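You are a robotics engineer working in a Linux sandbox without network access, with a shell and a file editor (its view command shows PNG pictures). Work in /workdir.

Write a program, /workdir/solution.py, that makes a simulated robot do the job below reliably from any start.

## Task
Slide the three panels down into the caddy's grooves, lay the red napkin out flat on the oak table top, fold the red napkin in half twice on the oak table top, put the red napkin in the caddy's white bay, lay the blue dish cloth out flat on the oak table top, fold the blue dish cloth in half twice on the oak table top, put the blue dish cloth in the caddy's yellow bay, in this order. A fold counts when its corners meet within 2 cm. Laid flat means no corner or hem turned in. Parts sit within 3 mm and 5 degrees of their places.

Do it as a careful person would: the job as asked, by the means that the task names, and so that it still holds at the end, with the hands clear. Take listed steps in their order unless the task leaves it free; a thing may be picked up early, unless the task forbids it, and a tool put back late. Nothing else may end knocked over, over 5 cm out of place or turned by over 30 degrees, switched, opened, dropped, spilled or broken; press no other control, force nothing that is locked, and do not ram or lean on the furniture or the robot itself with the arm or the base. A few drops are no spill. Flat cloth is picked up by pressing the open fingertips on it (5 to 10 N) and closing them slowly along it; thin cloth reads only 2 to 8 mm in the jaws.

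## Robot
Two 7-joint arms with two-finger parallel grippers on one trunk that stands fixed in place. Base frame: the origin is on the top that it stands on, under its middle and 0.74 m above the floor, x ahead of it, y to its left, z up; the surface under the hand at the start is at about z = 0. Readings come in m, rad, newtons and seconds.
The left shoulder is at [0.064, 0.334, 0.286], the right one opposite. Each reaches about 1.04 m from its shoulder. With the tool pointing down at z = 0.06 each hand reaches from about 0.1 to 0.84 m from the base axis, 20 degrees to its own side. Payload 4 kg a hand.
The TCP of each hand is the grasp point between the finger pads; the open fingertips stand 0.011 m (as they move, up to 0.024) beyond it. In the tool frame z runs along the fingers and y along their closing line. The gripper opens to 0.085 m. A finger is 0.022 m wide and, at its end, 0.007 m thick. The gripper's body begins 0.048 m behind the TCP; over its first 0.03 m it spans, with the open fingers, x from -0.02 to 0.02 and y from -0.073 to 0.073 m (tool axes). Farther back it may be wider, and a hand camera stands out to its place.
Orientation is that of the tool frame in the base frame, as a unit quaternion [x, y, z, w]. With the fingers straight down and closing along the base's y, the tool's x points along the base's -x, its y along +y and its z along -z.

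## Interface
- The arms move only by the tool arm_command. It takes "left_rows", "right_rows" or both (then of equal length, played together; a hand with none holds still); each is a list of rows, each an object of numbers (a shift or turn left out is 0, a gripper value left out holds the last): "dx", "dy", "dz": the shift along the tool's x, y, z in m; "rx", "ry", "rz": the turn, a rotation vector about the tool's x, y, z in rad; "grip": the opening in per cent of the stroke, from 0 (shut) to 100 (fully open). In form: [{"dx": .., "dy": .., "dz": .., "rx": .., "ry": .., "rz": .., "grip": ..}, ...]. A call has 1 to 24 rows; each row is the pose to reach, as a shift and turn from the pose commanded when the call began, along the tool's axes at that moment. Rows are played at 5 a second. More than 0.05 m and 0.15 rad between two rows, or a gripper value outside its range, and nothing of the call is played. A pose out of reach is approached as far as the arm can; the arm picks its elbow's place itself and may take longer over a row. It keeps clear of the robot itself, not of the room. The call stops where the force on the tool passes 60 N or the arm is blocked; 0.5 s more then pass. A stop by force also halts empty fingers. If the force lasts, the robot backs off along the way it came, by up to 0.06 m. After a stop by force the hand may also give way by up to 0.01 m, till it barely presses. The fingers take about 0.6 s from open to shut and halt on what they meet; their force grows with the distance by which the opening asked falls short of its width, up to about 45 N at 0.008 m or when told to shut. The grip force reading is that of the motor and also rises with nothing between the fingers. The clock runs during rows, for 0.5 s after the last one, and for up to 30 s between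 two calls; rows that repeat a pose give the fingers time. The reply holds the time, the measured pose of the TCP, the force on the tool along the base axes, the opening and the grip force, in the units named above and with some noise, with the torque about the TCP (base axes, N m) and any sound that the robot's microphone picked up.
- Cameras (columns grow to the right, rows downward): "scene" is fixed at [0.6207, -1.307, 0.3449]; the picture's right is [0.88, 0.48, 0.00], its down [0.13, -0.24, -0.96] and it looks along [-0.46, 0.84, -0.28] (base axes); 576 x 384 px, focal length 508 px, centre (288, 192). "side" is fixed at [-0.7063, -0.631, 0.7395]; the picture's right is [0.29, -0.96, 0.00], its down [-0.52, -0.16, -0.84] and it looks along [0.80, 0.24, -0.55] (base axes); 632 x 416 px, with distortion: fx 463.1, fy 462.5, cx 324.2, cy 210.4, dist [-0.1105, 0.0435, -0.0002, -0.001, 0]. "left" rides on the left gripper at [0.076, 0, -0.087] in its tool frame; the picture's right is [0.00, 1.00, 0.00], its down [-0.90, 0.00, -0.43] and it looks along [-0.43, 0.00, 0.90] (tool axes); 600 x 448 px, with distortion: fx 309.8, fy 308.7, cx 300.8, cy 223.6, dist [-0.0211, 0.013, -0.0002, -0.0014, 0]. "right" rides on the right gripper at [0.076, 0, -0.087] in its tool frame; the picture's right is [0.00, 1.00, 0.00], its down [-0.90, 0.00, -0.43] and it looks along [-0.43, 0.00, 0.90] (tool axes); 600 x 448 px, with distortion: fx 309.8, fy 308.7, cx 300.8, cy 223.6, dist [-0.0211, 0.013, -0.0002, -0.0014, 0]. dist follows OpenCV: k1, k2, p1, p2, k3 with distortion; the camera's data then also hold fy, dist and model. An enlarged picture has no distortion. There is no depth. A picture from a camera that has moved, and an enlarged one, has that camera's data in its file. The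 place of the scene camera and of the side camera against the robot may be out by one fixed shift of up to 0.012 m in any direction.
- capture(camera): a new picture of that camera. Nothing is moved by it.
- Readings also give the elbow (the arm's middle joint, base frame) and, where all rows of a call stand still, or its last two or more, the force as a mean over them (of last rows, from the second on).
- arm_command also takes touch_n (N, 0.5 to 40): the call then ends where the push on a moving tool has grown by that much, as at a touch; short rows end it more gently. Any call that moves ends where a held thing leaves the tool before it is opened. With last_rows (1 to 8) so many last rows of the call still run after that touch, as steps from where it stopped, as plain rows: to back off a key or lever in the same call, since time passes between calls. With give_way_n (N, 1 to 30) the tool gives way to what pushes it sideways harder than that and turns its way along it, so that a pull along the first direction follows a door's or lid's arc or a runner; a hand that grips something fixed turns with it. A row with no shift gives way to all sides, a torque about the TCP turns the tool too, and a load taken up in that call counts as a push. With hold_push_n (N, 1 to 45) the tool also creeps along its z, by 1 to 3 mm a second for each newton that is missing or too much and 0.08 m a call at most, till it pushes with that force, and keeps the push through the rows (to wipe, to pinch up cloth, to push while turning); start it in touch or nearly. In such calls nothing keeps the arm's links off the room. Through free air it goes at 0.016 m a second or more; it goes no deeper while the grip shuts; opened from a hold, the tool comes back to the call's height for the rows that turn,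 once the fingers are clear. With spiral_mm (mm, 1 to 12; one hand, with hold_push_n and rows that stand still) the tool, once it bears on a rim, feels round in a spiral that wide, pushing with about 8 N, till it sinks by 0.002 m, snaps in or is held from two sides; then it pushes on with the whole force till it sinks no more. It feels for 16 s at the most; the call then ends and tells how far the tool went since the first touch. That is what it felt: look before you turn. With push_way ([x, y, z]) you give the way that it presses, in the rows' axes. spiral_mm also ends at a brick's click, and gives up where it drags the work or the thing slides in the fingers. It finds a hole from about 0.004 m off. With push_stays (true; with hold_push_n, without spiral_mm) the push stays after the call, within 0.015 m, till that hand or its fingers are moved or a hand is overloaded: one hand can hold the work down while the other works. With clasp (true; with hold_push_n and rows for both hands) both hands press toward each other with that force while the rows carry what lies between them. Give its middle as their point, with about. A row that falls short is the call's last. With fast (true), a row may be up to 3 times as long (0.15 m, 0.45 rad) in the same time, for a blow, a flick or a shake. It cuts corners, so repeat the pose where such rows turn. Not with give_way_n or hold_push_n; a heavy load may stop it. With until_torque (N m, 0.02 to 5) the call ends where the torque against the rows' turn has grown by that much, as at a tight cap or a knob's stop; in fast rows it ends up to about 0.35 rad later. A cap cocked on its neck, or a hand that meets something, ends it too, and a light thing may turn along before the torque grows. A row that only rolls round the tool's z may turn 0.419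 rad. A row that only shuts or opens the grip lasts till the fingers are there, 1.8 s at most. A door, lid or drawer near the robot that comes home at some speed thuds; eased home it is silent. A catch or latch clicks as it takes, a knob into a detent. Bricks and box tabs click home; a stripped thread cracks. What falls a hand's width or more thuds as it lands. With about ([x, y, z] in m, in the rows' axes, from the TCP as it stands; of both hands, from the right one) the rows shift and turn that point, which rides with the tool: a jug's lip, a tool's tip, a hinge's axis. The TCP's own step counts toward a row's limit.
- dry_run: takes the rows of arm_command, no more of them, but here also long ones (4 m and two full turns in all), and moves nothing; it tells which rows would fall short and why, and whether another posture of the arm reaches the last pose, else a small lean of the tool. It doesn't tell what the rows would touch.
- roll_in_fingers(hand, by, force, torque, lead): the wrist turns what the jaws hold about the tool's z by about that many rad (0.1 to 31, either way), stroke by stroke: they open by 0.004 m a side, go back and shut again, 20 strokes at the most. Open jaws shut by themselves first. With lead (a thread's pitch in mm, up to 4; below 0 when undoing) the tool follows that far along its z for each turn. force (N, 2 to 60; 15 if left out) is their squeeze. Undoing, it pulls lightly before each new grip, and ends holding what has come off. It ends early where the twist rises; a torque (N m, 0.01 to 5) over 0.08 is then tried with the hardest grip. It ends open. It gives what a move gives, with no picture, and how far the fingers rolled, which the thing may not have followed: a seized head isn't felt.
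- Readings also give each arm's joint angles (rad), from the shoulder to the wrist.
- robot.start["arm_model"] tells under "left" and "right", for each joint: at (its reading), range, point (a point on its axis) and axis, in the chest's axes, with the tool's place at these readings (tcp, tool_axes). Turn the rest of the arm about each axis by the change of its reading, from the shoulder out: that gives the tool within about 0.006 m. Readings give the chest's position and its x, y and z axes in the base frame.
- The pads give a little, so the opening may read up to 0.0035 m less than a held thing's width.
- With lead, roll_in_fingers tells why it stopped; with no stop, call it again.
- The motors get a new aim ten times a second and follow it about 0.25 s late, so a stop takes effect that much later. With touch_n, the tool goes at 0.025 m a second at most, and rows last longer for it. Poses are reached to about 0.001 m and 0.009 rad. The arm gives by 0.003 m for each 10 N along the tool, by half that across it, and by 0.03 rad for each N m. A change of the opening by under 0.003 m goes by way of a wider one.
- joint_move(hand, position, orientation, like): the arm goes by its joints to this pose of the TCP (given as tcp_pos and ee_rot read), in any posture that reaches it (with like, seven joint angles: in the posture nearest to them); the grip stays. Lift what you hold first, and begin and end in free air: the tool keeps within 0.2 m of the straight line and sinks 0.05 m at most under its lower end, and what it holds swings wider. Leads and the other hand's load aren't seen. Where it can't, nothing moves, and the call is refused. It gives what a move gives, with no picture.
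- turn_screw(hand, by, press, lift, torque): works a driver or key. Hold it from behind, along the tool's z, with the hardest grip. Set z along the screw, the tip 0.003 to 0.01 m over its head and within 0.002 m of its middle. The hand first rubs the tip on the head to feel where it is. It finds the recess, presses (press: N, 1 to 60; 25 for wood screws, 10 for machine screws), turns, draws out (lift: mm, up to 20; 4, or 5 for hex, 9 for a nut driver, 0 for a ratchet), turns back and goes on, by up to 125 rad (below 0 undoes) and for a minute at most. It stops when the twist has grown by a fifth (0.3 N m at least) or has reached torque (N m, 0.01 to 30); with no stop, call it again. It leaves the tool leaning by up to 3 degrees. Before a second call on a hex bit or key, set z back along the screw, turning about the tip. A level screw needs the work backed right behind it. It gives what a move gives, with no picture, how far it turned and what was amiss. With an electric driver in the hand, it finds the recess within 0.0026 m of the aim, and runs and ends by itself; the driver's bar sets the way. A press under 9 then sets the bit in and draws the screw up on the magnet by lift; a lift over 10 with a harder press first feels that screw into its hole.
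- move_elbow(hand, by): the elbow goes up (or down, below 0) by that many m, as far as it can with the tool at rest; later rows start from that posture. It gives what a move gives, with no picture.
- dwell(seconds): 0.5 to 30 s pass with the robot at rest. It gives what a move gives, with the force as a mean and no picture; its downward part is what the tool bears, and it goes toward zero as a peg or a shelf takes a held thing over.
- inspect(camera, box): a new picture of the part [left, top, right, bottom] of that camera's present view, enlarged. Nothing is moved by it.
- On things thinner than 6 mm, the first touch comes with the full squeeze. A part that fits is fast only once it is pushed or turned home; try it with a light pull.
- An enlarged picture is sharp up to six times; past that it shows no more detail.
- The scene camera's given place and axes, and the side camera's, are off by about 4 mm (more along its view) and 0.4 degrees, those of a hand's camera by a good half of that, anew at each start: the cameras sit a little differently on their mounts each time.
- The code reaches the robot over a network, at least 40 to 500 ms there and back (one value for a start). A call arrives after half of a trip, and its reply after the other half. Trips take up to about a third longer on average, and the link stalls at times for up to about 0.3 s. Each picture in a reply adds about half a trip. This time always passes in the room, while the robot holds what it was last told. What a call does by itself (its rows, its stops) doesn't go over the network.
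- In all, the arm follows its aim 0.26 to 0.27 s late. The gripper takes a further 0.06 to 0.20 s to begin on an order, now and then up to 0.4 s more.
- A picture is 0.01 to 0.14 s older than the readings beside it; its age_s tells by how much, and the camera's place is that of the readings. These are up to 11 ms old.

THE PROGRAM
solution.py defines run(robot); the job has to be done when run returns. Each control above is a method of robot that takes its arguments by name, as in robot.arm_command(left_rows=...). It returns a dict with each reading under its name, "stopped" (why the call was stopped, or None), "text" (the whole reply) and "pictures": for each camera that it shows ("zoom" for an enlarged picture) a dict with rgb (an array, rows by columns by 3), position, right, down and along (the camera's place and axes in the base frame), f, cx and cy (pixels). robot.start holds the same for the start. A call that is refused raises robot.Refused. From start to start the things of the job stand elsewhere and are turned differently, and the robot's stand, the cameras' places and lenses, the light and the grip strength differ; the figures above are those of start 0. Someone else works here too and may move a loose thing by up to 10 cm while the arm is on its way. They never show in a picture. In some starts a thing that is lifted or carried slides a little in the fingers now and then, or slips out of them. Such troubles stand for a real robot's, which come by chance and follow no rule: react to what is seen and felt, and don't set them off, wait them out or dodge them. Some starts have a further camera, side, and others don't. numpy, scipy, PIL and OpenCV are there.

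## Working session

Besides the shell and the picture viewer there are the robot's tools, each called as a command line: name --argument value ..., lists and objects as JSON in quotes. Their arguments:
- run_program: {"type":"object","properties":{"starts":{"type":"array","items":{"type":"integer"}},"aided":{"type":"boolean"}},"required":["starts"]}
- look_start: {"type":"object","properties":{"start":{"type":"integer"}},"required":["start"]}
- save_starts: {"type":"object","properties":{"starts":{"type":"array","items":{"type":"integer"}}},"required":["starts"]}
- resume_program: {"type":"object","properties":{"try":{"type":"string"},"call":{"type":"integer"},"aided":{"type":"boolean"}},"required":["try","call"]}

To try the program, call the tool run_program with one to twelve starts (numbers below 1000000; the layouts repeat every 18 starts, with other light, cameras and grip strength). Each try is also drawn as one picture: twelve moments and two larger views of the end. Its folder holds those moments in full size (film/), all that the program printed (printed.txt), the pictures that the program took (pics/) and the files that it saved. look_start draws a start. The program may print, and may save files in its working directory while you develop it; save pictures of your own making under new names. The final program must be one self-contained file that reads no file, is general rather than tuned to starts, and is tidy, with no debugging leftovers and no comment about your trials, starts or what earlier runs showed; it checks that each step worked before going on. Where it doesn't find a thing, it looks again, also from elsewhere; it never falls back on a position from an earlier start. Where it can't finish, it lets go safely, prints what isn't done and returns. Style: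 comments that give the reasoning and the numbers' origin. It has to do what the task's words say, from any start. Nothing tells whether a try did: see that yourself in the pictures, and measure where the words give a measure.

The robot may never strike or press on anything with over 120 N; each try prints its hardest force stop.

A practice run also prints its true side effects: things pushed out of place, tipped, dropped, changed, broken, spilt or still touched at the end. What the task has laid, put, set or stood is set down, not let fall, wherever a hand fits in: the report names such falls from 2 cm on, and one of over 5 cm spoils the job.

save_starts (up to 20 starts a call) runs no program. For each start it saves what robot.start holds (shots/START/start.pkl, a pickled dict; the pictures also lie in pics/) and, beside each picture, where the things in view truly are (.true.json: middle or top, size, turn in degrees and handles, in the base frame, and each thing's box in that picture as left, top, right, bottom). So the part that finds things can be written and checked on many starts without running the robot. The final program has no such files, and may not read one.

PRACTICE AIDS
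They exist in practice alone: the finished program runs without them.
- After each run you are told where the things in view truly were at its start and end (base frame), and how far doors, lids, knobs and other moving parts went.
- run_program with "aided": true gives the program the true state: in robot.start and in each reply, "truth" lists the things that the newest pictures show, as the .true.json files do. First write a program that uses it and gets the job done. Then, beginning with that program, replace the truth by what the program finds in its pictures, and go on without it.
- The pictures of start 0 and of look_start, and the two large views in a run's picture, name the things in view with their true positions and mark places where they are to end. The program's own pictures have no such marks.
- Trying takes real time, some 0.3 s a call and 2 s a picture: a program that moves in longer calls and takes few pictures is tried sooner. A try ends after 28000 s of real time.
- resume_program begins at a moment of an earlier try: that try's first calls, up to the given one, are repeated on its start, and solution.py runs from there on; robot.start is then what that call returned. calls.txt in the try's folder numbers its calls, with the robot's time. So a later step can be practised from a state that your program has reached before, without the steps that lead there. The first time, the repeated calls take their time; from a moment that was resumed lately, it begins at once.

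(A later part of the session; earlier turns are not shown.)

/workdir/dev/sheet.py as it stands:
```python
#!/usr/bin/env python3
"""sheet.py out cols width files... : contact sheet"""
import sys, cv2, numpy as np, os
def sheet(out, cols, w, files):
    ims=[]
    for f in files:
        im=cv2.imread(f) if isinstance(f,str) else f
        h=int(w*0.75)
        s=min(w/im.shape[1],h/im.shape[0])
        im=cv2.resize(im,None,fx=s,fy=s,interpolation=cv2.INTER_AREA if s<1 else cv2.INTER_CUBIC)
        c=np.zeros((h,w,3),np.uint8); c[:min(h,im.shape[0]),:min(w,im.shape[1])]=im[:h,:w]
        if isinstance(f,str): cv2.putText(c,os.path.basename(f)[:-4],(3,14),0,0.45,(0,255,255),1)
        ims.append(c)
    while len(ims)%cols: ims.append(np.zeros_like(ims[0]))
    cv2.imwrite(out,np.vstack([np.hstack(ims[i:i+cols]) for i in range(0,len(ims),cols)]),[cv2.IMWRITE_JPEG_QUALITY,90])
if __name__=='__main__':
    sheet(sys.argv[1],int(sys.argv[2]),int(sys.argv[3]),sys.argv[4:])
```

View /workdir/dev/v/a.jpg

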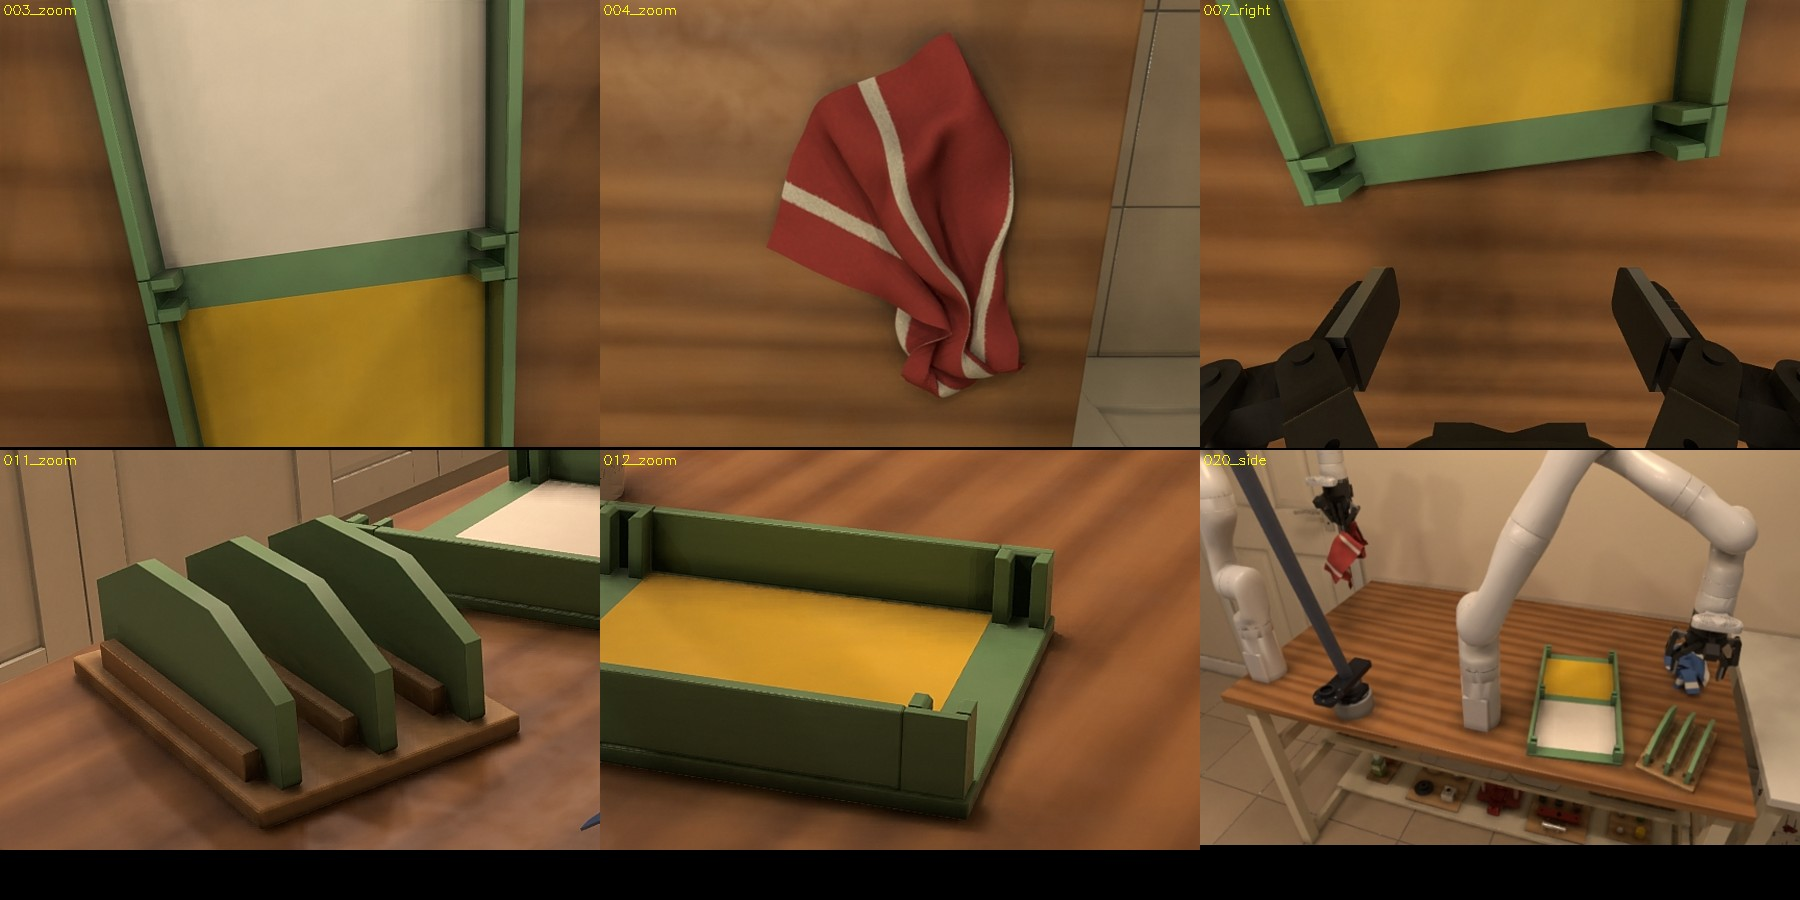

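```bash
cd /workdir
cat > dev/base0.py <<'EOF'
import time, json, pickle
import numpy as np, cv2
from scipy.spatial.transform import Rotation as Rot

DOWN = np.diag([-1.0, 1.0, -1.0])
def rz(a): return Rot.from_rotvec([0, 0, a]).as_matrix()
def down(yaw=0.0, tilt=0.0, roll=0.0):
    return rz(yaw) @ DOWN @ Rot.from_rotvec([0, tilt, 0]).as_matrix() @ Rot.from_rotvec([roll, 0, 0]).as_matrix()
def unit(v):
    v = np.asarray(v, float); return v / (np.linalg.norm(v) + 1e-12)
def P(xy, z): return np.array([xy[0], xy[1], z], float)
def f3(v): return np.round(np.asarray(v, float), 3).tolist()

def yaw_of(R):
    y = R[:, 1]
    return np.arctan2(-y[0], y[1])

class Bot:
    def __init__(s, robot):
        s.robot = robot; s.last = robot.start; s.n = 0; s.t0 = time.time(); s.k = 0
        s.yaw = {h: (yaw_of(s.rot(h)) + 0.6) % (2 * np.pi) - 0.6 for h in ('left', 'right')}
    def call(s, name, **kw):
        r = getattr(s.robot, name)(**kw)
        s.n += 1
        if 'left_tcp_pos' in r:
            s.last = r
            for h in s.yaw: s.yaw[h] += (yaw_of(s.rot(h)) - s.yaw[h] + np.pi) % (2 * np.pi) - np.pi
        if r.get('stopped') and 'as much as was asked' not in r['stopped']: print('#%d STOP %s' % (s.n, r['stopped']))
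        return r
    def log(s, txt=''):
        r = s.last
        print('#%d t=%.0f real=%.0f %s | ' % (s.n, r['clock'], time.time() - s.t0, txt) + ' | '.join('%s %s w%.4f F%s' % (h[0], f3(s.pos(h)), r[h + '_gripper_width'], r.get(h + '_mean force', r[h + '_ft_force'])) for h in ('left', 'right')))
    def pos(s, h): return np.array(s.last[h + '_tcp_pos'], float)
    def rot(s, h): return Rot.from_quat(s.last[h + '_ee_rot']).as_matrix()
    def rows(s, h, poses):
        p0, R0 = s.pos(h), s.rot(h)
        out = []
        for p, R, g in poses:
            d = R0.T @ (np.asarray(p) - p0); r = Rot.from_matrix(R0.T @ R).as_rotvec()
            row = dict(zip(('dx', 'dy', 'dz', 'rx', 'ry', 'rz'), map(float, np.r_[d, r])))
            if g is not None: row['grip'] = float(g)
            out.append(row)
        return out
    def play(s, paths, **kw):
        n = len(next(iter(paths.values())))
        for i in range(0, n, 18 if n > 24 else 24):
            m = 18 if n > 24 else 24
            r = s.call('arm_command', **{h + '_rows': s.rows(h, q[i:i + m]) for h, q in paths.items()}, **kw)
            if r['stopped']: break
        return r
    def angles(s, h):
        R = s.rot(h); yaw = s.yaw[h]
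        M = (rz(yaw) @ DOWN).T @ R
        t, r, _ = Rot.from_matrix(M).as_euler('YXZ')
        return np.array([yaw, t, r])
    def move(s, step=0.04, **goals):
        """goals: hand=(p, (yaw,tilt,roll), grip) or a list of them"""
        kw = {k: goals.pop(k) for k in list(goals) if k not in ('left', 'right')}
        goals = {h: (g if isinstance(g, list) else [g]) for h, g in goals.items()}
        cur = {h: (s.pos(h), s.angles(h)) for h in goals}
        paths = {h: [] for h in goals}
        for k in range(len(next(iter(goals.values())))):
            n = 1; nxt = {}
            for h in goals:
                p, a, g = goals[h][k]; p0, a0 = cur[h]
                p = p0 if p is None else np.asarray(p, float)
                a = a0 if a is None else np.r_[np.atleast_1d(a), 0, 0][:3]
                n = max(n, int(np.ceil(np.linalg.norm(p - p0) / step)), int(np.ceil(np.linalg.norm(a - a0) / 0.135)))
                nxt[h] = (p, a)
            for h in goals:
                (p0, a0), (p, a) = cur[h], nxt[h]
                paths[h] += [(p0 + (p - p0) * i / n, down(*(a0 + (a - a0) * i / n)), goals[h][k][2]) for i in range(1, n + 1)]
            cur = nxt
        return s.play(paths, **kw)
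    def snap(s, cam, name, box=None):
        r = s.call('inspect', camera=cam, box=box) if box else s.call('capture', camera=cam)
        pic = r['pictures']['zoom' if box else cam]
        s.truth = r.get('truth')
        s.k += 1
        cv2.imwrite('x%02d_%s.jpg' % (s.k, name), pic['rgb'][:, :, ::-1], [cv2.IMWRITE_JPEG_QUALITY, 95])
        return pic
    def thing(s, name):
        return [t for t in s.truth if t['name'] == name][0]

def project(pic, X):
    X = np.asarray(X, float) - pic['position']
    z = X @ pic['along']; x = X @ pic['right'] / z; y = X @ pic['down'] / z
    if 'dist' in pic:
        k1, k2, p1, p2, k3 = pic['dist']; r2 = x * x + y * y; g = 1 + r2 * (k1 + r2 * (k2 + r2 * k3))
        x, y = x * g + 2 * p1 * x * y + p2 * (r2 + 2 * x * x), y * g + p1 * (r2 + 2 * y * y) + 2 * p2 * x * y
    return np.stack([pic['cx'] + pic['f'] * x, pic['cy'] + pic.get('fy', pic['f']) * y], -1)

def ortho(pic, c, half, res=0.001, z=0.0):
    n = int(2 * half / res); g = (np.arange(n) - (n - 1) / 2) * res
    X = np.stack(np.broadcast_arrays(c[0] - g[:, None], c[1] - g[None, :], z), -1)
    uv = (project(pic, X) - 0.5).astype(np.float32)
    return cv2.remap(pic['rgb'], uv[..., 0], uv[..., 1], cv2.INTER_LINEAR)
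EOF
cat > dev/exp2.py <<'EOF'
W = np.array([0.42, 0.0])
PARK = {'left': [0.3, 0.36, 0.3], 'right': [0.3, -0.36, 0.3]}
def top(b, name, c=W, h='right', cloth='red napkin'):
    o = 'left' if h == 'right' else 'right'
    b.move(**{h: ([c[0] - 0.02, c[1], 0.52], (0, 0.19), 100), o: (PARK[o], None, 100)})
    pic = b.snap(h, 'raw', [130, 0, 470, 266])
    im = ortho(pic, c, 0.25)
    cs = np.array(b.thing(cloth)['corners'])
    for i, q in enumerate(cs):
        uv = (int(250 - (q[1] - c[1]) * 1000), int(250 - (q[0] - c[0]) * 1000))
        cv2.circle(im, uv, 3, (0, 255, 0), 1); cv2.putText(im, str(i), uv, 0, 0.5, (0, 255, 0), 1)
    cv2.imwrite('x%02d_%s.jpg' % (b.k, name), im[:, :, ::-1])
    print(name, cs.tolist(), b.thing(cloth)['top_z'], f3(np.linalg.norm(cs - np.roll(cs, 1, 0), axis=1)))
    return cs
def near_yaw(a, ref):
    return ref + (a - ref + np.pi / 2) % np.pi - np.pi / 2
def pinch(b, spots, g=35):
    """spots: hand -> (xy, yaw)"""
    b.move(**{h: [(P(p, 0.2), y, g), (P(p, 0.04), y, g)] for h, (p, y) in spots.items()})
    for h, (p, y) in spots.items():
        b.move(**{h: (P(p, 0.01), y, g)}, step=0.005, touch_n=4)
    b.log('touch')
    for h in spots:
        b.call('arm_command', **{h + '_rows': [{'grip': g}] * 2 + [{'grip': float(x)} for x in np.linspace(g, 0, 7)[1:]] + [{'grip': 0}]}, hold_push_n=7)
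    b.log('pinched')
def run(robot):
    b = Bot(robot)
    cs = top(b, 'start', np.array([0.37, 0.25]), 'left')
    c = cs.mean(0)
    k = cs[np.argmin(cs[:, 0])]
    d = unit((c - k)[:2])
    y = near_yaw(np.arctan2(d[1], d[0]), 1.2)
    pinch(b, {'left': (k[:2] + 0.028 * d, y)})
    b.snap('left', 'pinched')
    b.move(left=[(P(k, 0.15), None, 0), ([0.40, 0.10, 0.42], None, 0)], right=([0.38, -0.28, 0.25], (np.pi / 2, -0.8), 100))
    b.log('hang')
    b.snap('right', 'hang'); print(b.thing('red napkin'))
    b.move(left=[([0.42, 0.16, 0.36], None, 0), ([0.42, 0.1, 0.25], None, 0), ([0.42, -0.15, 0.035], None, 0)], right=[(PARK['right'], 0, 100), (None, None, 100), ([0.3, -0.5, 0.3], None, 100)], step=0.03)
    b.snap('left', 'laid')
    b.move(left=[(None, None, 60)] * 3 + [([0.42, -0.15, 0.15], None, 60)])
    b.log('released')
    cs = top(b, 'after1', W, 'left')
    best = min(range(4), key=lambda i: cs[i, 2] + cs[(i + 1) % 4, 2] - 0.1 * np.linalg.norm(cs[i] - cs[(i + 1) % 4]))
    A, B = cs[best], cs[(best + 1) % 4]
    if A[1] < B[1]: A, B = B, A
    c = cs.mean(0); spots = {}
    for h, k in (('left', A), ('right', B)):
        d = unit((c - k)[:2])
        spots[h] = (k[:2] + 0.028 * d, near_yaw(np.arctan2(d[1], d[0]), 1.2))
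    print(spots)
    b.move(left=(P(spots['left'][0] + [0, 0.1], 0.3), None, 35))
    pinch(b, spots)
    dist = np.linalg.norm(spots['left'][0] - spots['right'][0])
    b.move(left=[(P(b.pos('left'), 0.15), None, 0), ([0.45, dist / 2, 0.35], None, 0)], right=[(P(b.pos('right'), 0.15), None, 0), ([0.45, -dist / 2, 0.35], None, 0)])
    b.log('lifted')
    b.move(left=([0.45, 0.17, 0.35], None, 0), right=([0.45, -0.17, 0.35], None, 0), step=0.004, touch_n=2)
    b.log('taut')
    b.snap('side', 'taut'); print(b.thing('red napkin')); b.snap('scene', 'taut')
    e = (b.pos('left')[1] - b.pos('right')[1]) / 2 - 0.004
    b.move(**{h: [([0.58, s * e, 0.30], None, 0), ([0.54, s * e, 0.22], None, 0), ([0.30, s * e, 0.03], None, 0)] for h, s in (('left', 1), ('right', -1))}, step=0.03)
    b.move(**{h: [(None, None, 50)] * 3 + [(P(b.pos(h), 0.15), None, 50)] for h in ('left', 'right')})
    cs = top(b, 'after2', W, 'left')
    b.log('end')
EOF
cat dev/base0.py dev/exp2.py > solution.py
```

```text
(no output)
```

run_program --starts '[0,1,2,3]' --aided true

```text
start 0: the program crashed; ended at 12 s after 6 calls; force stops 0; side effects: none; picture: runs/003_start0/film.png
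truly, at the start (base frame, m): linen caddy middle [0.188, -0.547, 0.02], turned -83.0 degrees; caddy panel middle [0.091, -0.759, 0.043], turned -19.0 degrees; caddy panel middle [0.076, -0.802, 0.043], turned -19.0 degrees; caddy panel middle [0.061, -0.846, 0.043], turned -19.0 degrees; red napkin middle [0.369, 0.272, 0.014]; oak table top top [0.33, -0.28, 0.0], turned 90.0 degrees; caddy's white bay top [0.091, -0.56, 0.008], turned -83.0 degrees; blue dish cloth middle [0.403, -0.829, 0.019]; caddy's yellow bay top [0.285, -0.535, 0.008], turned -83.0 degrees
truly, at the end (base frame, m): linen caddy middle [0.188, -0.547, 0.02], turned -83.0 degrees; caddy panel middle [0.091, -0.759, 0.043], turned -19.0 degrees; caddy panel middle [0.076, -0.802, 0.043], turned -19.0 degrees; caddy panel middle [0.061, -0.846, 0.043], turned -19.0 degrees; red napkin middle [0.369, 0.272, 0.014]; oak table top top [0.33, -0.28, 0.0], turned 90.0 degrees; caddy's white bay top [0.091, -0.56, 0.008], turned -83.0 degrees; blue dish cloth middle [0.403, -0.829, 0.019]; caddy's yellow bay top [0.285, -0.535, 0.008], turned -83.0 degrees
start [[0.23, 0.28, 0.011], [0.359, 0.152, 0.002], [0.472, 0.267, 0.006], [0.447, 0.348, 0.01]] 0.045 [0.227, 0.182, 0.161, 0.085]
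#4 t=10 real=15 touch | l [0.261, 0.276, 0.084] w0.0299 F[0.0, 0.2, -0.3] | r [0.3, -0.36, 0.3] w0.0853 F[0.3, 0.3, 0.5]
#5 t=12 real=17 pinched | l [0.261, 0.276, 0.078] w0.0200 F[-0.02, 0.18, 0.05] | r [0.3, -0.36, 0.3] w0.0853 F[0.23, -0.02, -0.17]
Traceback (most recent call last):
  File "solution.py", line 132, in run
    b.move(left=[(P(k, 0.15), None, 0), ([0.40, 0.10, 0.42], None, 0)], right=([0.38, -0.28, 0.25], (np.pi / 2, -0.8), 100))
    ~~~~~~^^^^^^^^^^^^^^^^^^^^^^^^^^^^^^^^^^^^^^^^^^^^^^^^^^^^^^^^^^^^^^^^^^^^^^^^^^^^^^^^^^^^^^^^^^^^^^^^^^^^^^^^^^^^^^^^^^
  File "solution.py", line 65, in move
    p, a, g = goals[h][k]; p0, a0 = cur[h]
              ~~~~~~~~^^^
IndexError: list index out of range

start 1: the program crashed; ended at 11 s after 6 calls; force stops 0; side effects: none; picture: runs/003_start1/film.png
truly, at the start (base frame, m): linen caddy middle [0.19, -0.547, 0.02], turned -84.0 degrees; caddy panel middle [0.091, -0.776, 0.043], turned 9.0 degrees; caddy panel middle [0.098, -0.821, 0.043], turned 9.0 degrees; caddy panel middle [0.105, -0.867, 0.043], turned 9.0 degrees; red napkin middle [0.362, 0.302, 0.015]; oak table top top [0.33, -0.28, 0.0], turned 90.0 degrees; caddy's white bay top [0.093, -0.557, 0.008], turned -84.0 degrees; blue dish cloth middle [0.375, -0.843, 0.019]; caddy's yellow bay top [0.287, -0.537, 0.008], turned -84.0 degrees
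truly, at the end (base frame, m): linen caddy middle [0.19, -0.547, 0.02], turned -84.0 degrees; caddy panel middle [0.091, -0.776, 0.043], turned 9.0 degrees; caddy panel middle [0.098, -0.821, 0.043], turned 9.0 degrees; caddy panel middle [0.105, -0.867, 0.043], turned 9.0 degrees; red napkin middle [0.362, 0.302, 0.015]; oak table top top [0.33, -0.28, 0.0], turned 90.0 degrees; caddy's white bay top [0.093, -0.557, 0.008], turned -84.0 degrees; blue dish cloth middle [0.375, -0.843, 0.019]; caddy's yellow bay top [0.287, -0.537, 0.008], turned -84.0 degrees
start [[0.228, 0.282, 0.001], [0.386, 0.212, 0.004], [0.463, 0.316, 0.017], [0.422, 0.376, 0.019]] 0.052 [0.216, 0.173, 0.13, 0.073]
#4 t=10 real=14 touch | l [0.258, 0.282, 0.089] w0.0294 F[0.0, 0.4, -0.8] | r [0.308, -0.372, 0.303] w0.0851 F[0.9, 0.1, 0.3]
#5 t=11 real=16 pinched | l [0.26, 0.282, 0.084] w0.0253 F[-0.03, -0.09, -0.24] | r [0.308, -0.372, 0.303] w0.0851 F[0.17, 0.02, 0.0]
Traceback (most recent call last):
  File "solution.py", line 132, in run
    b.move(left=[(P(k, 0.15), None, 0), ([0.40, 0.10, 0.42], None, 0)], right=([0.38, -0.28, 0.25], (np.pi / 2, -0.8), 100))
    ~~~~~~^^^^^^^^^^^^^^^^^^^^^^^^^^^^^^^^^^^^^^^^^^^^^^^^^^^^^^^^^^^^^^^^^^^^^^^^^^^^^^^^^^^^^^^^^^^^^^^^^^^^^^^^^^^^^^^^^^
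  File "solution.py", line 65, in move
    p, a, g = goals[h][k]; p0, a0 = cur[h]
              ~~~~~~~~^^^
IndexError: list index out of range

start 2: the program crashed; ended at 12 s after 6 calls; force stops 0; side effects: linen napkin is still touched; picture: runs/003_start2/film.png
truly, at the start (base frame, m): linen caddy middle [0.203, -0.557, 0.02], turned -81.0 degrees; caddy panel middle [0.105, -0.768, 0.043], turned -2.0 degrees; caddy panel middle [0.104, -0.814, 0.043], turned -2.0 degrees; caddy panel middle [0.102, -0.86, 0.043], turned -2.0 degrees; red napkin middle [0.389, 0.311, 0.014]; oak table top top [0.33, -0.28, 0.0], turned 90.0 degrees; caddy's white bay top [0.106, -0.572, 0.008], turned -81.0 degrees; blue dish cloth middle [0.337, -0.821, 0.017]; caddy's yellow bay top [0.299, -0.543, 0.008], turned -81.0 degrees; slotted stand middle [0.104, -0.814, 0.012], turned -92.0 degrees
truly, at the end (base frame, m): linen caddy middle [0.203, -0.557, 0.02], turned -81.0 degrees; caddy panel middle [0.105, -0.768, 0.043], turned -2.0 degrees; caddy panel middle [0.104, -0.814, 0.043], turned -2.0 degrees; caddy panel middle [0.102, -0.86, 0.043], turned -2.0 degrees; red napkin middle [0.389, 0.311, 0.014]; oak table top top [0.33, -0.28, 0.0], turned 90.0 degrees; caddy's white bay top [0.106, -0.572, 0.008], turned -81.0 degrees; blue dish cloth middle [0.337, -0.821, 0.017]; caddy's yellow bay top [0.299, -0.543, 0.008], turned -81.0 degrees; rack rail middle [0.26, 0.2, -0.374], turned -90.0 degrees; rack rail middle [0.308, 0.2, -0.374], turned -90.0 degrees
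start [[0.249, 0.304, 0.009], [0.309, 0.233, 0.013], [0.474, 0.29, 0.017], [0.454, 0.389, 0.011]] 0.046 [0.222, 0.093, 0.175, 0.101]
#4 t=10 real=15 touch | l [0.279, 0.304, 0.053] w0.0297 F[0.5, 0.4, 0.3] | r [0.3, -0.361, 0.299] w0.0852 F[-0.8, 0.1, -0.7]
#5 t=12 real=19 pinched | l [0.28, 0.304, 0.043] w0.0196 F[-0.12, -0.13, -0.06] | r [0.3, -0.361, 0.299] w0.0852 F[0.17, -0.02, -0.02]
Traceback (most recent call last):
  File "solution.py", line 132, in run
    b.move(left=[(P(k, 0.15), None, 0), ([0.40, 0.10, 0.42], None, 0)], right=([0.38, -0.28, 0.25], (np.pi / 2, -0.8), 100))
    ~~~~~~^^^^^^^^^^^^^^^^^^^^^^^^^^^^^^^^^^^^^^^^^^^^^^^^^^^^^^^^^^^^^^^^^^^^^^^^^^^^^^^^^^^^^^^^^^^^^^^^^^^^^^^^^^^^^^^^^^
  File "solution.py", line 65, in move
    p, a, g = goals[h][k]; p0, a0 = cur[h]
              ~~~~~~~~^^^
IndexError: list index out of range

start 3: the program crashed; ended at 9 s after 5 calls; force stops 0; side effects: none; picture: runs/003_start3/film.png
truly, at the start (base frame, m): linen caddy middle [0.165, -0.546, 0.02], turned -90.0 degrees; caddy panel middle [0.071, -0.73, 0.043], turned 18.0 degrees; caddy panel middle [0.085, -0.774, 0.043], turned 18.0 degrees; caddy panel middle [0.099, -0.818, 0.043], turned 18.0 degrees; red napkin middle [0.329, 0.259, 0.014]; oak table top top [0.33, -0.23, 0.0], turned 90.0 degrees; caddy's white bay top [0.068, -0.547, 0.008], turned -90.0 degrees; blue dish cloth middle [0.364, -0.823, 0.017]; caddy's yellow bay top [0.263, -0.546, 0.008], turned -90.0 degrees
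truly, at the end (base frame, m): linen caddy middle [0.165, -0.546, 0.02], turned -90.0 degrees; caddy panel middle [0.071, -0.73, 0.043], turned 18.0 degrees; caddy panel middle [0.085, -0.774, 0.043], turned 18.0 degrees; caddy panel middle [0.099, -0.818, 0.043], turned 18.0 degrees; red napkin middle [0.329, 0.259, 0.014]; oak table top top [0.33, -0.23, 0.0], turned 90.0 degrees; caddy's white bay top [0.068, -0.547, 0.008], turned -90.0 degrees; blue dish cloth middle [0.364, -0.823, 0.017]; caddy's yellow bay top [0.263, -0.546, 0.008], turned -90.0 degrees
start [[0.192, 0.25, 0.001], [0.326, 0.165, 0.005], [0.431, 0.268, 0.015], [0.398, 0.332, 0.015]] 0.047 [0.222, 0.159, 0.147, 0.072]
Traceback (most recent call last):
  File "solution.py", line 130, in run
    pinch(b, {'left': (k[:2] + 0.028 * d, y)})
    ~~~~~^^^^^^^^^^^^^^^^^^^^^^^^^^^^^^^^^^^^^
  File "solution.py", line 118, in pinch
    b.move(**{h: (P(p, 0.01), y, g)}, step=0.005, touch_n=4)
    ~~~~~~^^^^^^^^^^^^^^^^^^^^^^^^^^^^^^^^^^^^^^^^^^^^^^^^^^
  File "solution.py", line 74, in move
    return s.play(paths, **kw)
           ~~~~~~^^^^^^^^^^^^^
  File "solution.py", line 48, in play
    r = s.call('arm_command', **{h + '_rows': s.rows(h, q[i:i + m]) for h, q in paths.items()}, **kw)
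  File "solution.py", line 23, in call
    r = getattr(s.robot, name)(**kw)
Refused: row 1 steps farther than a row can; nothing moved
```

```bash
cd /workdir; ls runs runs/*start3
```

```text
runs:
002_start0
003_start0
003_start1
003_start2
003_start3

runs/003_start3:
calls.txt
film
film.png
pics
printed.txt
solution.py
x01_raw.jpg
x01_start.jpg
```

```bash
cd /workdir; ls -la --time-style=full-iso runs/003_start*/printed.txt; cat runs/003_start3/calls.txt; python3 dev/sheet.py dev/v/a.jpg 3 400 runs/003_start0/x01_start.jpg runs/003_start0/x02_pinched.jpg runs/003_start0/film/11*
```

```text
-rw-r--r-- 1 agent agent 1068 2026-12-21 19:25:45.051199990 +0000 runs/003_start0/printed.txt
-rw-r--r-- 1 agent agent 1078 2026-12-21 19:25:44.271199963 +0000 runs/003_start1/printed.txt
-rw-r--r-- 1 agent agent 1078 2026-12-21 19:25:47.079200059 +0000 runs/003_start2/printed.txt
-rw-r--r-- 1 agent agent 1251 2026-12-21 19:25:41.931199882 +0000 runs/003_start3/printed.txt
1 3.6 s arm_command
2 3.7 s inspect
3 7.4 s arm_command
4 9.1 s arm_command
```

View /workdir/dev/v/a.jpg

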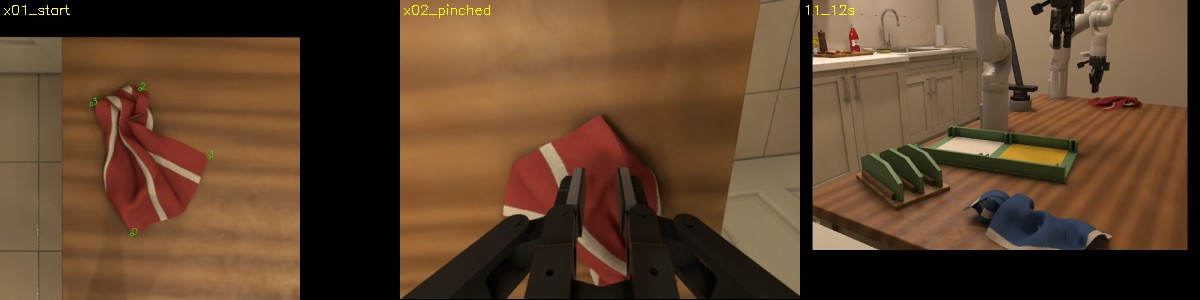

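```bash
cd /workdir
python3 - <<'EOF'
s=open('dev/base0.py').read()
s=s.replace("""class Bot:""","""LOG = open('log.txt', 'w')
def say(*a): print(*a, file=LOG, flush=True)
def run(robot):
    import traceback
    try: main(robot)
    except Exception: say(traceback.format_exc()); print('EXC', traceback.format_exc().splitlines()[-1])

class Bot:""")
s=s.replace("print('#%d STOP","say('#%d STOP").replace("        print('#%d t=","        say('#%d t=")
s=s.replace("""        cur = {h: (s.pos(h), s.angles(h)) for h in goals}""","""        m = max(map(len, goals.values()))
        goals = {h: g + [g[-1]] * (m - len(g)) for h, g in goals.items()}
        cur = {h: (s.pos(h), s.angles(h)) for h in goals}""")
s=s.replace("""        if 'left_tcp_pos' in r:
""","""        extra = [l for l in r['text'].splitlines() if not l.startswith(('clock', 'left_', 'right_', 'chest', 'left joints', 'right joints', 'taken')) and 'as much as was asked' not in l and 'of its own' not in l]
        if extra: say('#%d' % s.n, extra)
        if 'left_tcp_pos' in r:
""")
s=s.replace("""            for h in s.yaw: s.yaw[h] += (yaw_of(s.rot(h)) - s.yaw[h] + np.pi) % (2 * np.pi) - np.pi
""","""            for h, y0 in (('left', 0.33), ('right', -0.33)):
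                w = s.pos(h) - 0.31 * s.rot(h)[:, 2]; j7 = r[h + '_joint angles'][6]
                ref = np.arctan2(w[1] - y0, w[0] - 0.06) + np.pi + (-j7 if h == 'left' else j7)
                s.yaw[h] = ref + (yaw_of(s.rot(h)) - ref + np.pi) % (2 * np.pi) - np.pi
""")
open('dev/base0.py','w').write(s)
s=open('dev/exp2.py').read()
s=s.replace('def run(robot)','def main(robot)').replace('print(','say(')
s=s.replace("PARK = {","YAW = {'left': 1.25 * np.pi, 'right': 0.75 * np.pi}\nPARK = {")
s=s.replace("([c[0] - 0.02, c[1], 0.52], (0, 0.19), 100), o: (PARK[o], None, 100)","([c[0] + 0.04, c[1], 0.52], (np.pi, 0.19), 100), o: (PARK[o], YAW[o], 100)")
s=s.replace("'left': [0.3, 0.36, 0.3], 'right': [0.3, -0.36, 0.3]","'left': [0.38, 0.36, 0.3], 'right': [0.38, -0.36, 0.3]")
s=s.replace("k = cs[np.argmin(cs[:, 0])]","k = cs[np.argmin(cs[:, 1] + 10 * (np.hypot(cs[:, 0] - 0.06, cs[:, 1] - 0.33) < 0.24))]")
s=s.replace("y = near_yaw(np.arctan2(d[1], d[0]), 1.2)","y = near_yaw(np.arctan2(d[1], d[0]), np.pi)")
s=s.replace("near_yaw(np.arctan2(d[1], d[0]), 1.2))","near_yaw(np.arctan2(d[1], d[0]), YAW[h]))")
s=s.replace("right=[(PARK['right'], 0, 100), (None, None, 100), ([0.3, -0.5, 0.3], None, 100)]","right=[(PARK['right'], YAW['right'], 100), (None, None, 100), ([0.35, -0.45, 0.3], None, 100)]")
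open('dev/exp2.py','w').write(s)
EOF
cat dev/base0.py dev/exp2.py > solution.py
```

```text
(no output)
```

run_program --starts '[0,1,3,7,9,12]' --aided true

```text
start 0: the program ran to its end; ended at 66 s after 28 calls; force stops 0; side effects: none; picture: runs/004_start0/film.png
truly, at the start (base frame, m): linen caddy middle [0.188, -0.547, 0.02], turned -83.0 degrees; caddy panel middle [0.091, -0.759, 0.043], turned -19.0 degrees; caddy panel middle [0.076, -0.802, 0.043], turned -19.0 degrees; caddy panel middle [0.061, -0.846, 0.043], turned -19.0 degrees; red napkin middle [0.369, 0.272, 0.014]; oak table top top [0.33, -0.28, 0.0], turned 90.0 degrees; caddy's white bay top [0.091, -0.56, 0.008], turned -83.0 degrees; blue dish cloth middle [0.403, -0.829, 0.019]; caddy's yellow bay top [0.285, -0.535, 0.008], turned -83.0 degrees
truly, at the end (base frame, m): linen caddy middle [0.188, -0.547, 0.02], turned -83.0 degrees; caddy panel middle [0.091, -0.759, 0.043], turned -19.0 degrees; caddy panel middle [0.076, -0.802, 0.043], turned -19.0 degrees; caddy panel middle [0.061, -0.846, 0.043], turned -19.0 degrees; red napkin middle [0.345, 0.029, 0.008]; oak table top top [0.33, -0.28, 0.0], turned 90.0 degrees; caddy's white bay top [0.091, -0.56, 0.008], turned -83.0 degrees; blue dish cloth middle [0.403, -0.829, 0.019]; caddy's yellow bay top [0.285, -0.535, 0.008], turned -83.0 degrees
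truly, parts that move: door lever turns from 0 (shut) to 40 (open) degrees: -0 at the start, -0 to -0 on the way, -0 at the end; white praline box right front ear turns from 90 (shut) to 0 (open) degrees: -0 at the start, -0 to -0 on the way, -0 at the end

start 1: the program ran to its end; ended at 77 s after 28 calls; force stops 0; side effects: none; picture: runs/004_start1/film.png
truly, at the start (base frame, m): linen caddy middle [0.19, -0.547, 0.02], turned -84.0 degrees; caddy panel middle [0.091, -0.776, 0.043], turned 9.0 degrees; caddy panel middle [0.098, -0.821, 0.043], turned 9.0 degrees; caddy panel middle [0.105, -0.867, 0.043], turned 9.0 degrees; red napkin middle [0.362, 0.302, 0.015]; oak table top top [0.33, -0.28, 0.0], turned 90.0 degrees; caddy's white bay top [0.093, -0.557, 0.008], turned -84.0 degrees; blue dish cloth middle [0.375, -0.843, 0.019]; caddy's yellow bay top [0.287, -0.537, 0.008], turned -84.0 degrees
truly, at the end (base frame, m): linen caddy middle [0.19, -0.547, 0.02], turned -84.0 degrees; caddy panel middle [0.091, -0.776, 0.043], turned 9.0 degrees; caddy panel middle [0.098, -0.821, 0.043], turned 9.0 degrees; caddy panel middle [0.105, -0.867, 0.043], turned 9.0 degrees; red napkin middle [0.378, -0.031, 0.004]; oak table top top [0.33, -0.28, 0.0], turned 90.0 degrees; caddy's white bay top [0.093, -0.557, 0.008], turned -84.0 degrees; blue dish cloth middle [0.375, -0.843, 0.019]; caddy's yellow bay top [0.287, -0.537, 0.008], turned -84.0 degrees
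truly, parts that move: door lever turns from 0 (shut) to 40 (open) degrees: -0 at the start, -0 to -0 on the way, -0 at the end

start 3: the program ran to its end; ended at 67 s after 28 calls; force stops 0; side effects: none; picture: runs/004_start3/film.png
truly, at the start (base frame, m): linen caddy middle [0.165, -0.546, 0.02], turned -90.0 degrees; caddy panel middle [0.071, -0.73, 0.043], turned 18.0 degrees; caddy panel middle [0.085, -0.774, 0.043], turned 18.0 degrees; caddy panel middle [0.099, -0.818, 0.043], turned 18.0 degrees; red napkin middle [0.329, 0.259, 0.014]; oak table top top [0.33, -0.23, 0.0], turned 90.0 degrees; caddy's white bay top [0.068, -0.547, 0.008], turned -90.0 degrees; blue dish cloth middle [0.364, -0.823, 0.017]; caddy's yellow bay top [0.263, -0.546, 0.008], turned -90.0 degrees
truly, at the end (base frame, m): linen caddy middle [0.165, -0.546, 0.02], turned -90.0 degrees; caddy panel middle [0.071, -0.73, 0.043], turned 18.0 degrees; caddy panel middle [0.085, -0.774, 0.043], turned 18.0 degrees; caddy panel middle [0.099, -0.818, 0.043], turned 18.0 degrees; red napkin middle [0.352, -0.032, 0.005]; oak table top top [0.33, -0.23, 0.0], turned 90.0 degrees; caddy's white bay top [0.068, -0.547, 0.008], turned -90.0 degrees; blue dish cloth middle [0.364, -0.823, 0.017]; caddy's yellow bay top [0.263, -0.546, 0.008], turned -90.0 degrees
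truly, parts that move: white praline box right side turns from 90 (shut) to 0 (open) degrees: 0 at the start, 0 to 0 on the way, 0 at the end

start 7: the program ran to its end; ended at 72 s after 28 calls; force stops 0; side effects: none; picture: runs/004_start7/film.png
truly, at the start (base frame, m): linen caddy middle [0.2, -0.545, 0.02], turned -90.0 degrees; caddy panel middle [0.069, -0.743, 0.043], turned 7.0 degrees; caddy panel middle [0.075, -0.789, 0.043], turned 7.0 degrees; caddy panel middle [0.081, -0.834, 0.043], turned 7.0 degrees; red napkin middle [0.372, 0.271, 0.013]; oak table top top [0.33, -0.28, 0.0], turned 90.0 degrees; caddy's white bay top [0.103, -0.544, 0.008], turned -90.0 degrees; blue dish cloth middle [0.347, -0.847, 0.022]; caddy's yellow bay top [0.298, -0.545, 0.008], turned -90.0 degrees
truly, at the end (base frame, m): linen caddy middle [0.2, -0.545, 0.02], turned -90.0 degrees; caddy panel middle [0.069, -0.743, 0.043], turned 7.0 degrees; caddy panel middle [0.075, -0.789, 0.043], turned 7.0 degrees; caddy panel middle [0.081, -0.834, 0.043], turned 7.0 degrees; red napkin middle [0.373, 0.267, 0.012]; oak table top top [0.33, -0.28, 0.0], turned 90.0 degrees; caddy's white bay top [0.103, -0.544, 0.008], turned -90.0 degrees; blue dish cloth middle [0.347, -0.847, 0.022]; caddy's yellow bay top [0.298, -0.545, 0.008], turned -90.0 degrees

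start 9: the program ran to its end; ended at 66 s after 28 calls; force stops 0; side effects: none; picture: runs/004_start9/film.png
truly, at the start (base frame, m): linen caddy middle [0.173, -0.564, 0.02], turned -86.0 degrees; caddy panel middle [0.054, -0.779, 0.043], turned 1.0 degrees; caddy panel middle [0.055, -0.825, 0.043], turned 1.0 degrees; caddy panel middle [0.056, -0.871, 0.043], turned 1.0 degrees; red napkin middle [0.415, 0.24, 0.015]; oak table top top [0.33, -0.28, 0.0], turned 90.0 degrees; caddy's white bay top [0.076, -0.571, 0.008], turned -86.0 degrees; blue dish cloth middle [0.315, -0.845, 0.018]; caddy's yellow bay top [0.271, -0.558, 0.008], turned -86.0 degrees
truly, at the end (base frame, m): linen caddy middle [0.173, -0.564, 0.02], turned -86.0 degrees; caddy panel middle [0.054, -0.779, 0.043], turned 1.0 degrees; caddy panel middle [0.055, -0.825, 0.043], turned 1.0 degrees; caddy panel middle [0.056, -0.871, 0.043], turned 1.0 degrees; red napkin middle [0.366, -0.032, 0.004]; oak table top top [0.33, -0.28, 0.0], turned 90.0 degrees; caddy's white bay top [0.076, -0.571, 0.008], turned -86.0 degrees; blue dish cloth middle [0.315, -0.845, 0.018]; caddy's yellow bay top [0.271, -0.558, 0.008], turned -86.0 degrees

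start 12: the program ran to its end; ended at 72 s after 28 calls; force stops 0; side effects: none; picture: runs/004_start12/film.png
truly, at the start (base frame, m): linen caddy middle [0.197, -0.573, 0.02], turned -85.0 degrees; caddy panel middle [0.065, -0.765, 0.043], turned -4.0 degrees; caddy panel middle [0.062, -0.811, 0.043], turned -4.0 degrees; caddy panel middle [0.059, -0.856, 0.043], turned -4.0 degrees; red napkin middle [0.396, 0.182, 0.012]; oak table top top [0.33, -0.28, 0.0], turned 90.0 degrees; caddy's white bay top [0.1, -0.581, 0.008], turned -85.0 degrees; blue dish cloth middle [0.322, -0.874, 0.015]; caddy's yellow bay top [0.294, -0.565, 0.008], turned -85.0 degrees
truly, at the end (base frame, m): linen caddy middle [0.197, -0.573, 0.02], turned -85.0 degrees; caddy panel middle [0.065, -0.765, 0.043], turned -4.0 degrees; caddy panel middle [0.062, -0.811, 0.043], turned -4.0 degrees; caddy panel middle [0.059, -0.856, 0.043], turned -4.0 degrees; red napkin middle [0.382, -0.032, 0.004]; oak table top top [0.33, -0.28, 0.0], turned 90.0 degrees; caddy's white bay top [0.1, -0.581, 0.008], turned -85.0 degrees; blue dish cloth middle [0.322, -0.874, 0.015]; caddy's yellow bay top [0.294, -0.565, 0.008], turned -85.0 degrees
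truly, parts that move: white praline box inner wall turns from 90 (shut) to 0 (open) degrees: 0 at the start, 0 to 0 on the way, 0 at the end; white praline box front wall turns from 90 (shut) to 0 (open) degrees: -0 at the start, -0 to -0 on the way, -0 at the end; white praline box wall top turns from 90 (shut) to 0 (open) degrees: -0 at the start, -0 to -0 on the way, -0 at the end; white praline box right front ear turns from 90 (shut) to 0 (open) degrees: -0 at the start, -0 to -0 on the way, -0 at the end
```

```bash
cd /workdir; ls -la --time-style=full-iso runs/004_start*/log.txt; cat runs/004_start0/log.txt; ls runs/004_start0
```

```text
-rw-r--r-- 1 agent agent 2039 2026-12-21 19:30:13.451209240 +0000 runs/004_start0/log.txt
-rw-r--r-- 1 agent agent 2075 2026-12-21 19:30:53.291210613 +0000 runs/004_start1/log.txt
-rw-r--r-- 1 agent agent 2070 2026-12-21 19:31:33.740946621 +0000 runs/004_start12/log.txt
-rw-r--r-- 1 agent agent 2060 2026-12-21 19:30:44.009018394 +0000 runs/004_start3/log.txt
-rw-r--r-- 1 agent agent 2506 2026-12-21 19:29:36.540650666 +0000 runs/004_start7/log.txt
-rw-r--r-- 1 agent agent 2060 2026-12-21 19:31:21.699211592 +0000 runs/004_start9/log.txt
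start [[0.23, 0.28, 0.011], [0.359, 0.152, 0.002], [0.472, 0.267, 0.006], [0.447, 0.348, 0.01]] 0.045 [0.227, 0.182, 0.161, 0.085]
#4 t=12 real=13 touch | l [0.364, 0.179, 0.025] w0.0301 F[0.0, 0.4, 1.1] | r [0.38, -0.36, 0.3] w0.0853 F[0.3, 0.3, 0.5]
#5 t=15 real=20 pinched | l [0.364, 0.179, 0.025] w0.0002 F[-1.07, 0.25, 6.72] | r [0.38, -0.36, 0.3] w0.0853 F[0.17, 0.05, -0.05]
#7 t=19 real=27 hang | l [0.399, 0.1, 0.418] w0.0002 F[0.1, 0.3, -0.4] | r [0.38, -0.28, 0.25] w0.0853 F[0.4, 0.3, 0.5]
{'name': 'red napkin', 'centre': [0.37, 0.27, 0.014], 'corners': [[0.231, 0.274, 0.014], [0.325, 0.164, 0.001], [0.473, 0.267, 0.006], [0.448, 0.347, 0.01]], 'top_z': 0.045}
#12 t=28 real=38 released | l [0.42, -0.151, 0.15] w0.0516 F[-0.5, 0.0, -0.5] | r [0.349, -0.45, 0.3] w0.0853 F[0.9, 0.2, 0.0]
after1 [[0.231, 0.274, 0.014], [0.325, 0.164, 0.001], [0.473, 0.267, 0.006], [0.448, 0.347, 0.01]] 0.045 [0.229, 0.145, 0.18, 0.084]
{'left': (array([0.44502079, 0.26592128]), np.float64(3.1801277847915417)), 'right': (array([0.33642576, 0.18956271]), np.float64(1.1504652587594517))}
#18 t=43 real=62 touch | l [0.445, 0.265, 0.026] w0.0294 F[-0.4, -0.9, 1.1] | r [0.336, 0.19, 0.025] w0.0297 F[0.3, 0.6, 1.0]
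#20 t=49 real=84 pinched | l [0.446, 0.264, 0.026] w0.0017 F[0.09, 0.24, 6.73] | r [0.337, 0.192, 0.025] w0.0017 F[0.0, -0.2, 6.6]
#21 t=53 real=99 lifted | l [0.449, 0.067, 0.347] w0.0017 F[0.0, -1.1, -0.9] | r [0.448, -0.066, 0.347] w0.0017 F[-0.3, 0.1, 0.2]
#22 t=54 real=104 taut | l [0.45, 0.07, 0.347] w0.0017 F[0.7, -1.5, 0.3] | r [0.448, -0.069, 0.346] w0.0017 F[0.4, 1.8, 1.2]
{'name': 'red napkin', 'centre': [0.432, 0.019, 0.257], 'corners': [[0.43, -0.087, 0.317], [0.44, -0.1, 0.309], [0.498, 0.075, 0.328], [0.423, 0.122, 0.233]], 'top_z': 0.353}
after2 [[0.294, 0.14, 0.012], [0.282, -0.091, 0.011], [0.479, -0.065, 0.001], [0.439, 0.124, 0.005]] 0.051 [0.146, 0.231, 0.199, 0.193]
#28 t=66 real=138 end | l [0.461, -0.003, 0.519] w0.0851 F[-0.3, 0.7, 0.3] | r [0.38, -0.359, 0.301] w0.0851 F[0.0, -0.8, 0.7]
calls.txt
film
film.png
log.txt
pics
printed.txt
solution.py
x01_raw.jpg
x01_start.jpg
x02_pinched.jpg
x03_hang.jpg
x04_laid.jpg
x05_after1.jpg
x05_raw.jpg
x06_taut.jpg
x07_taut.jpg
x08_after2.jpg
x08_raw.jpg
```

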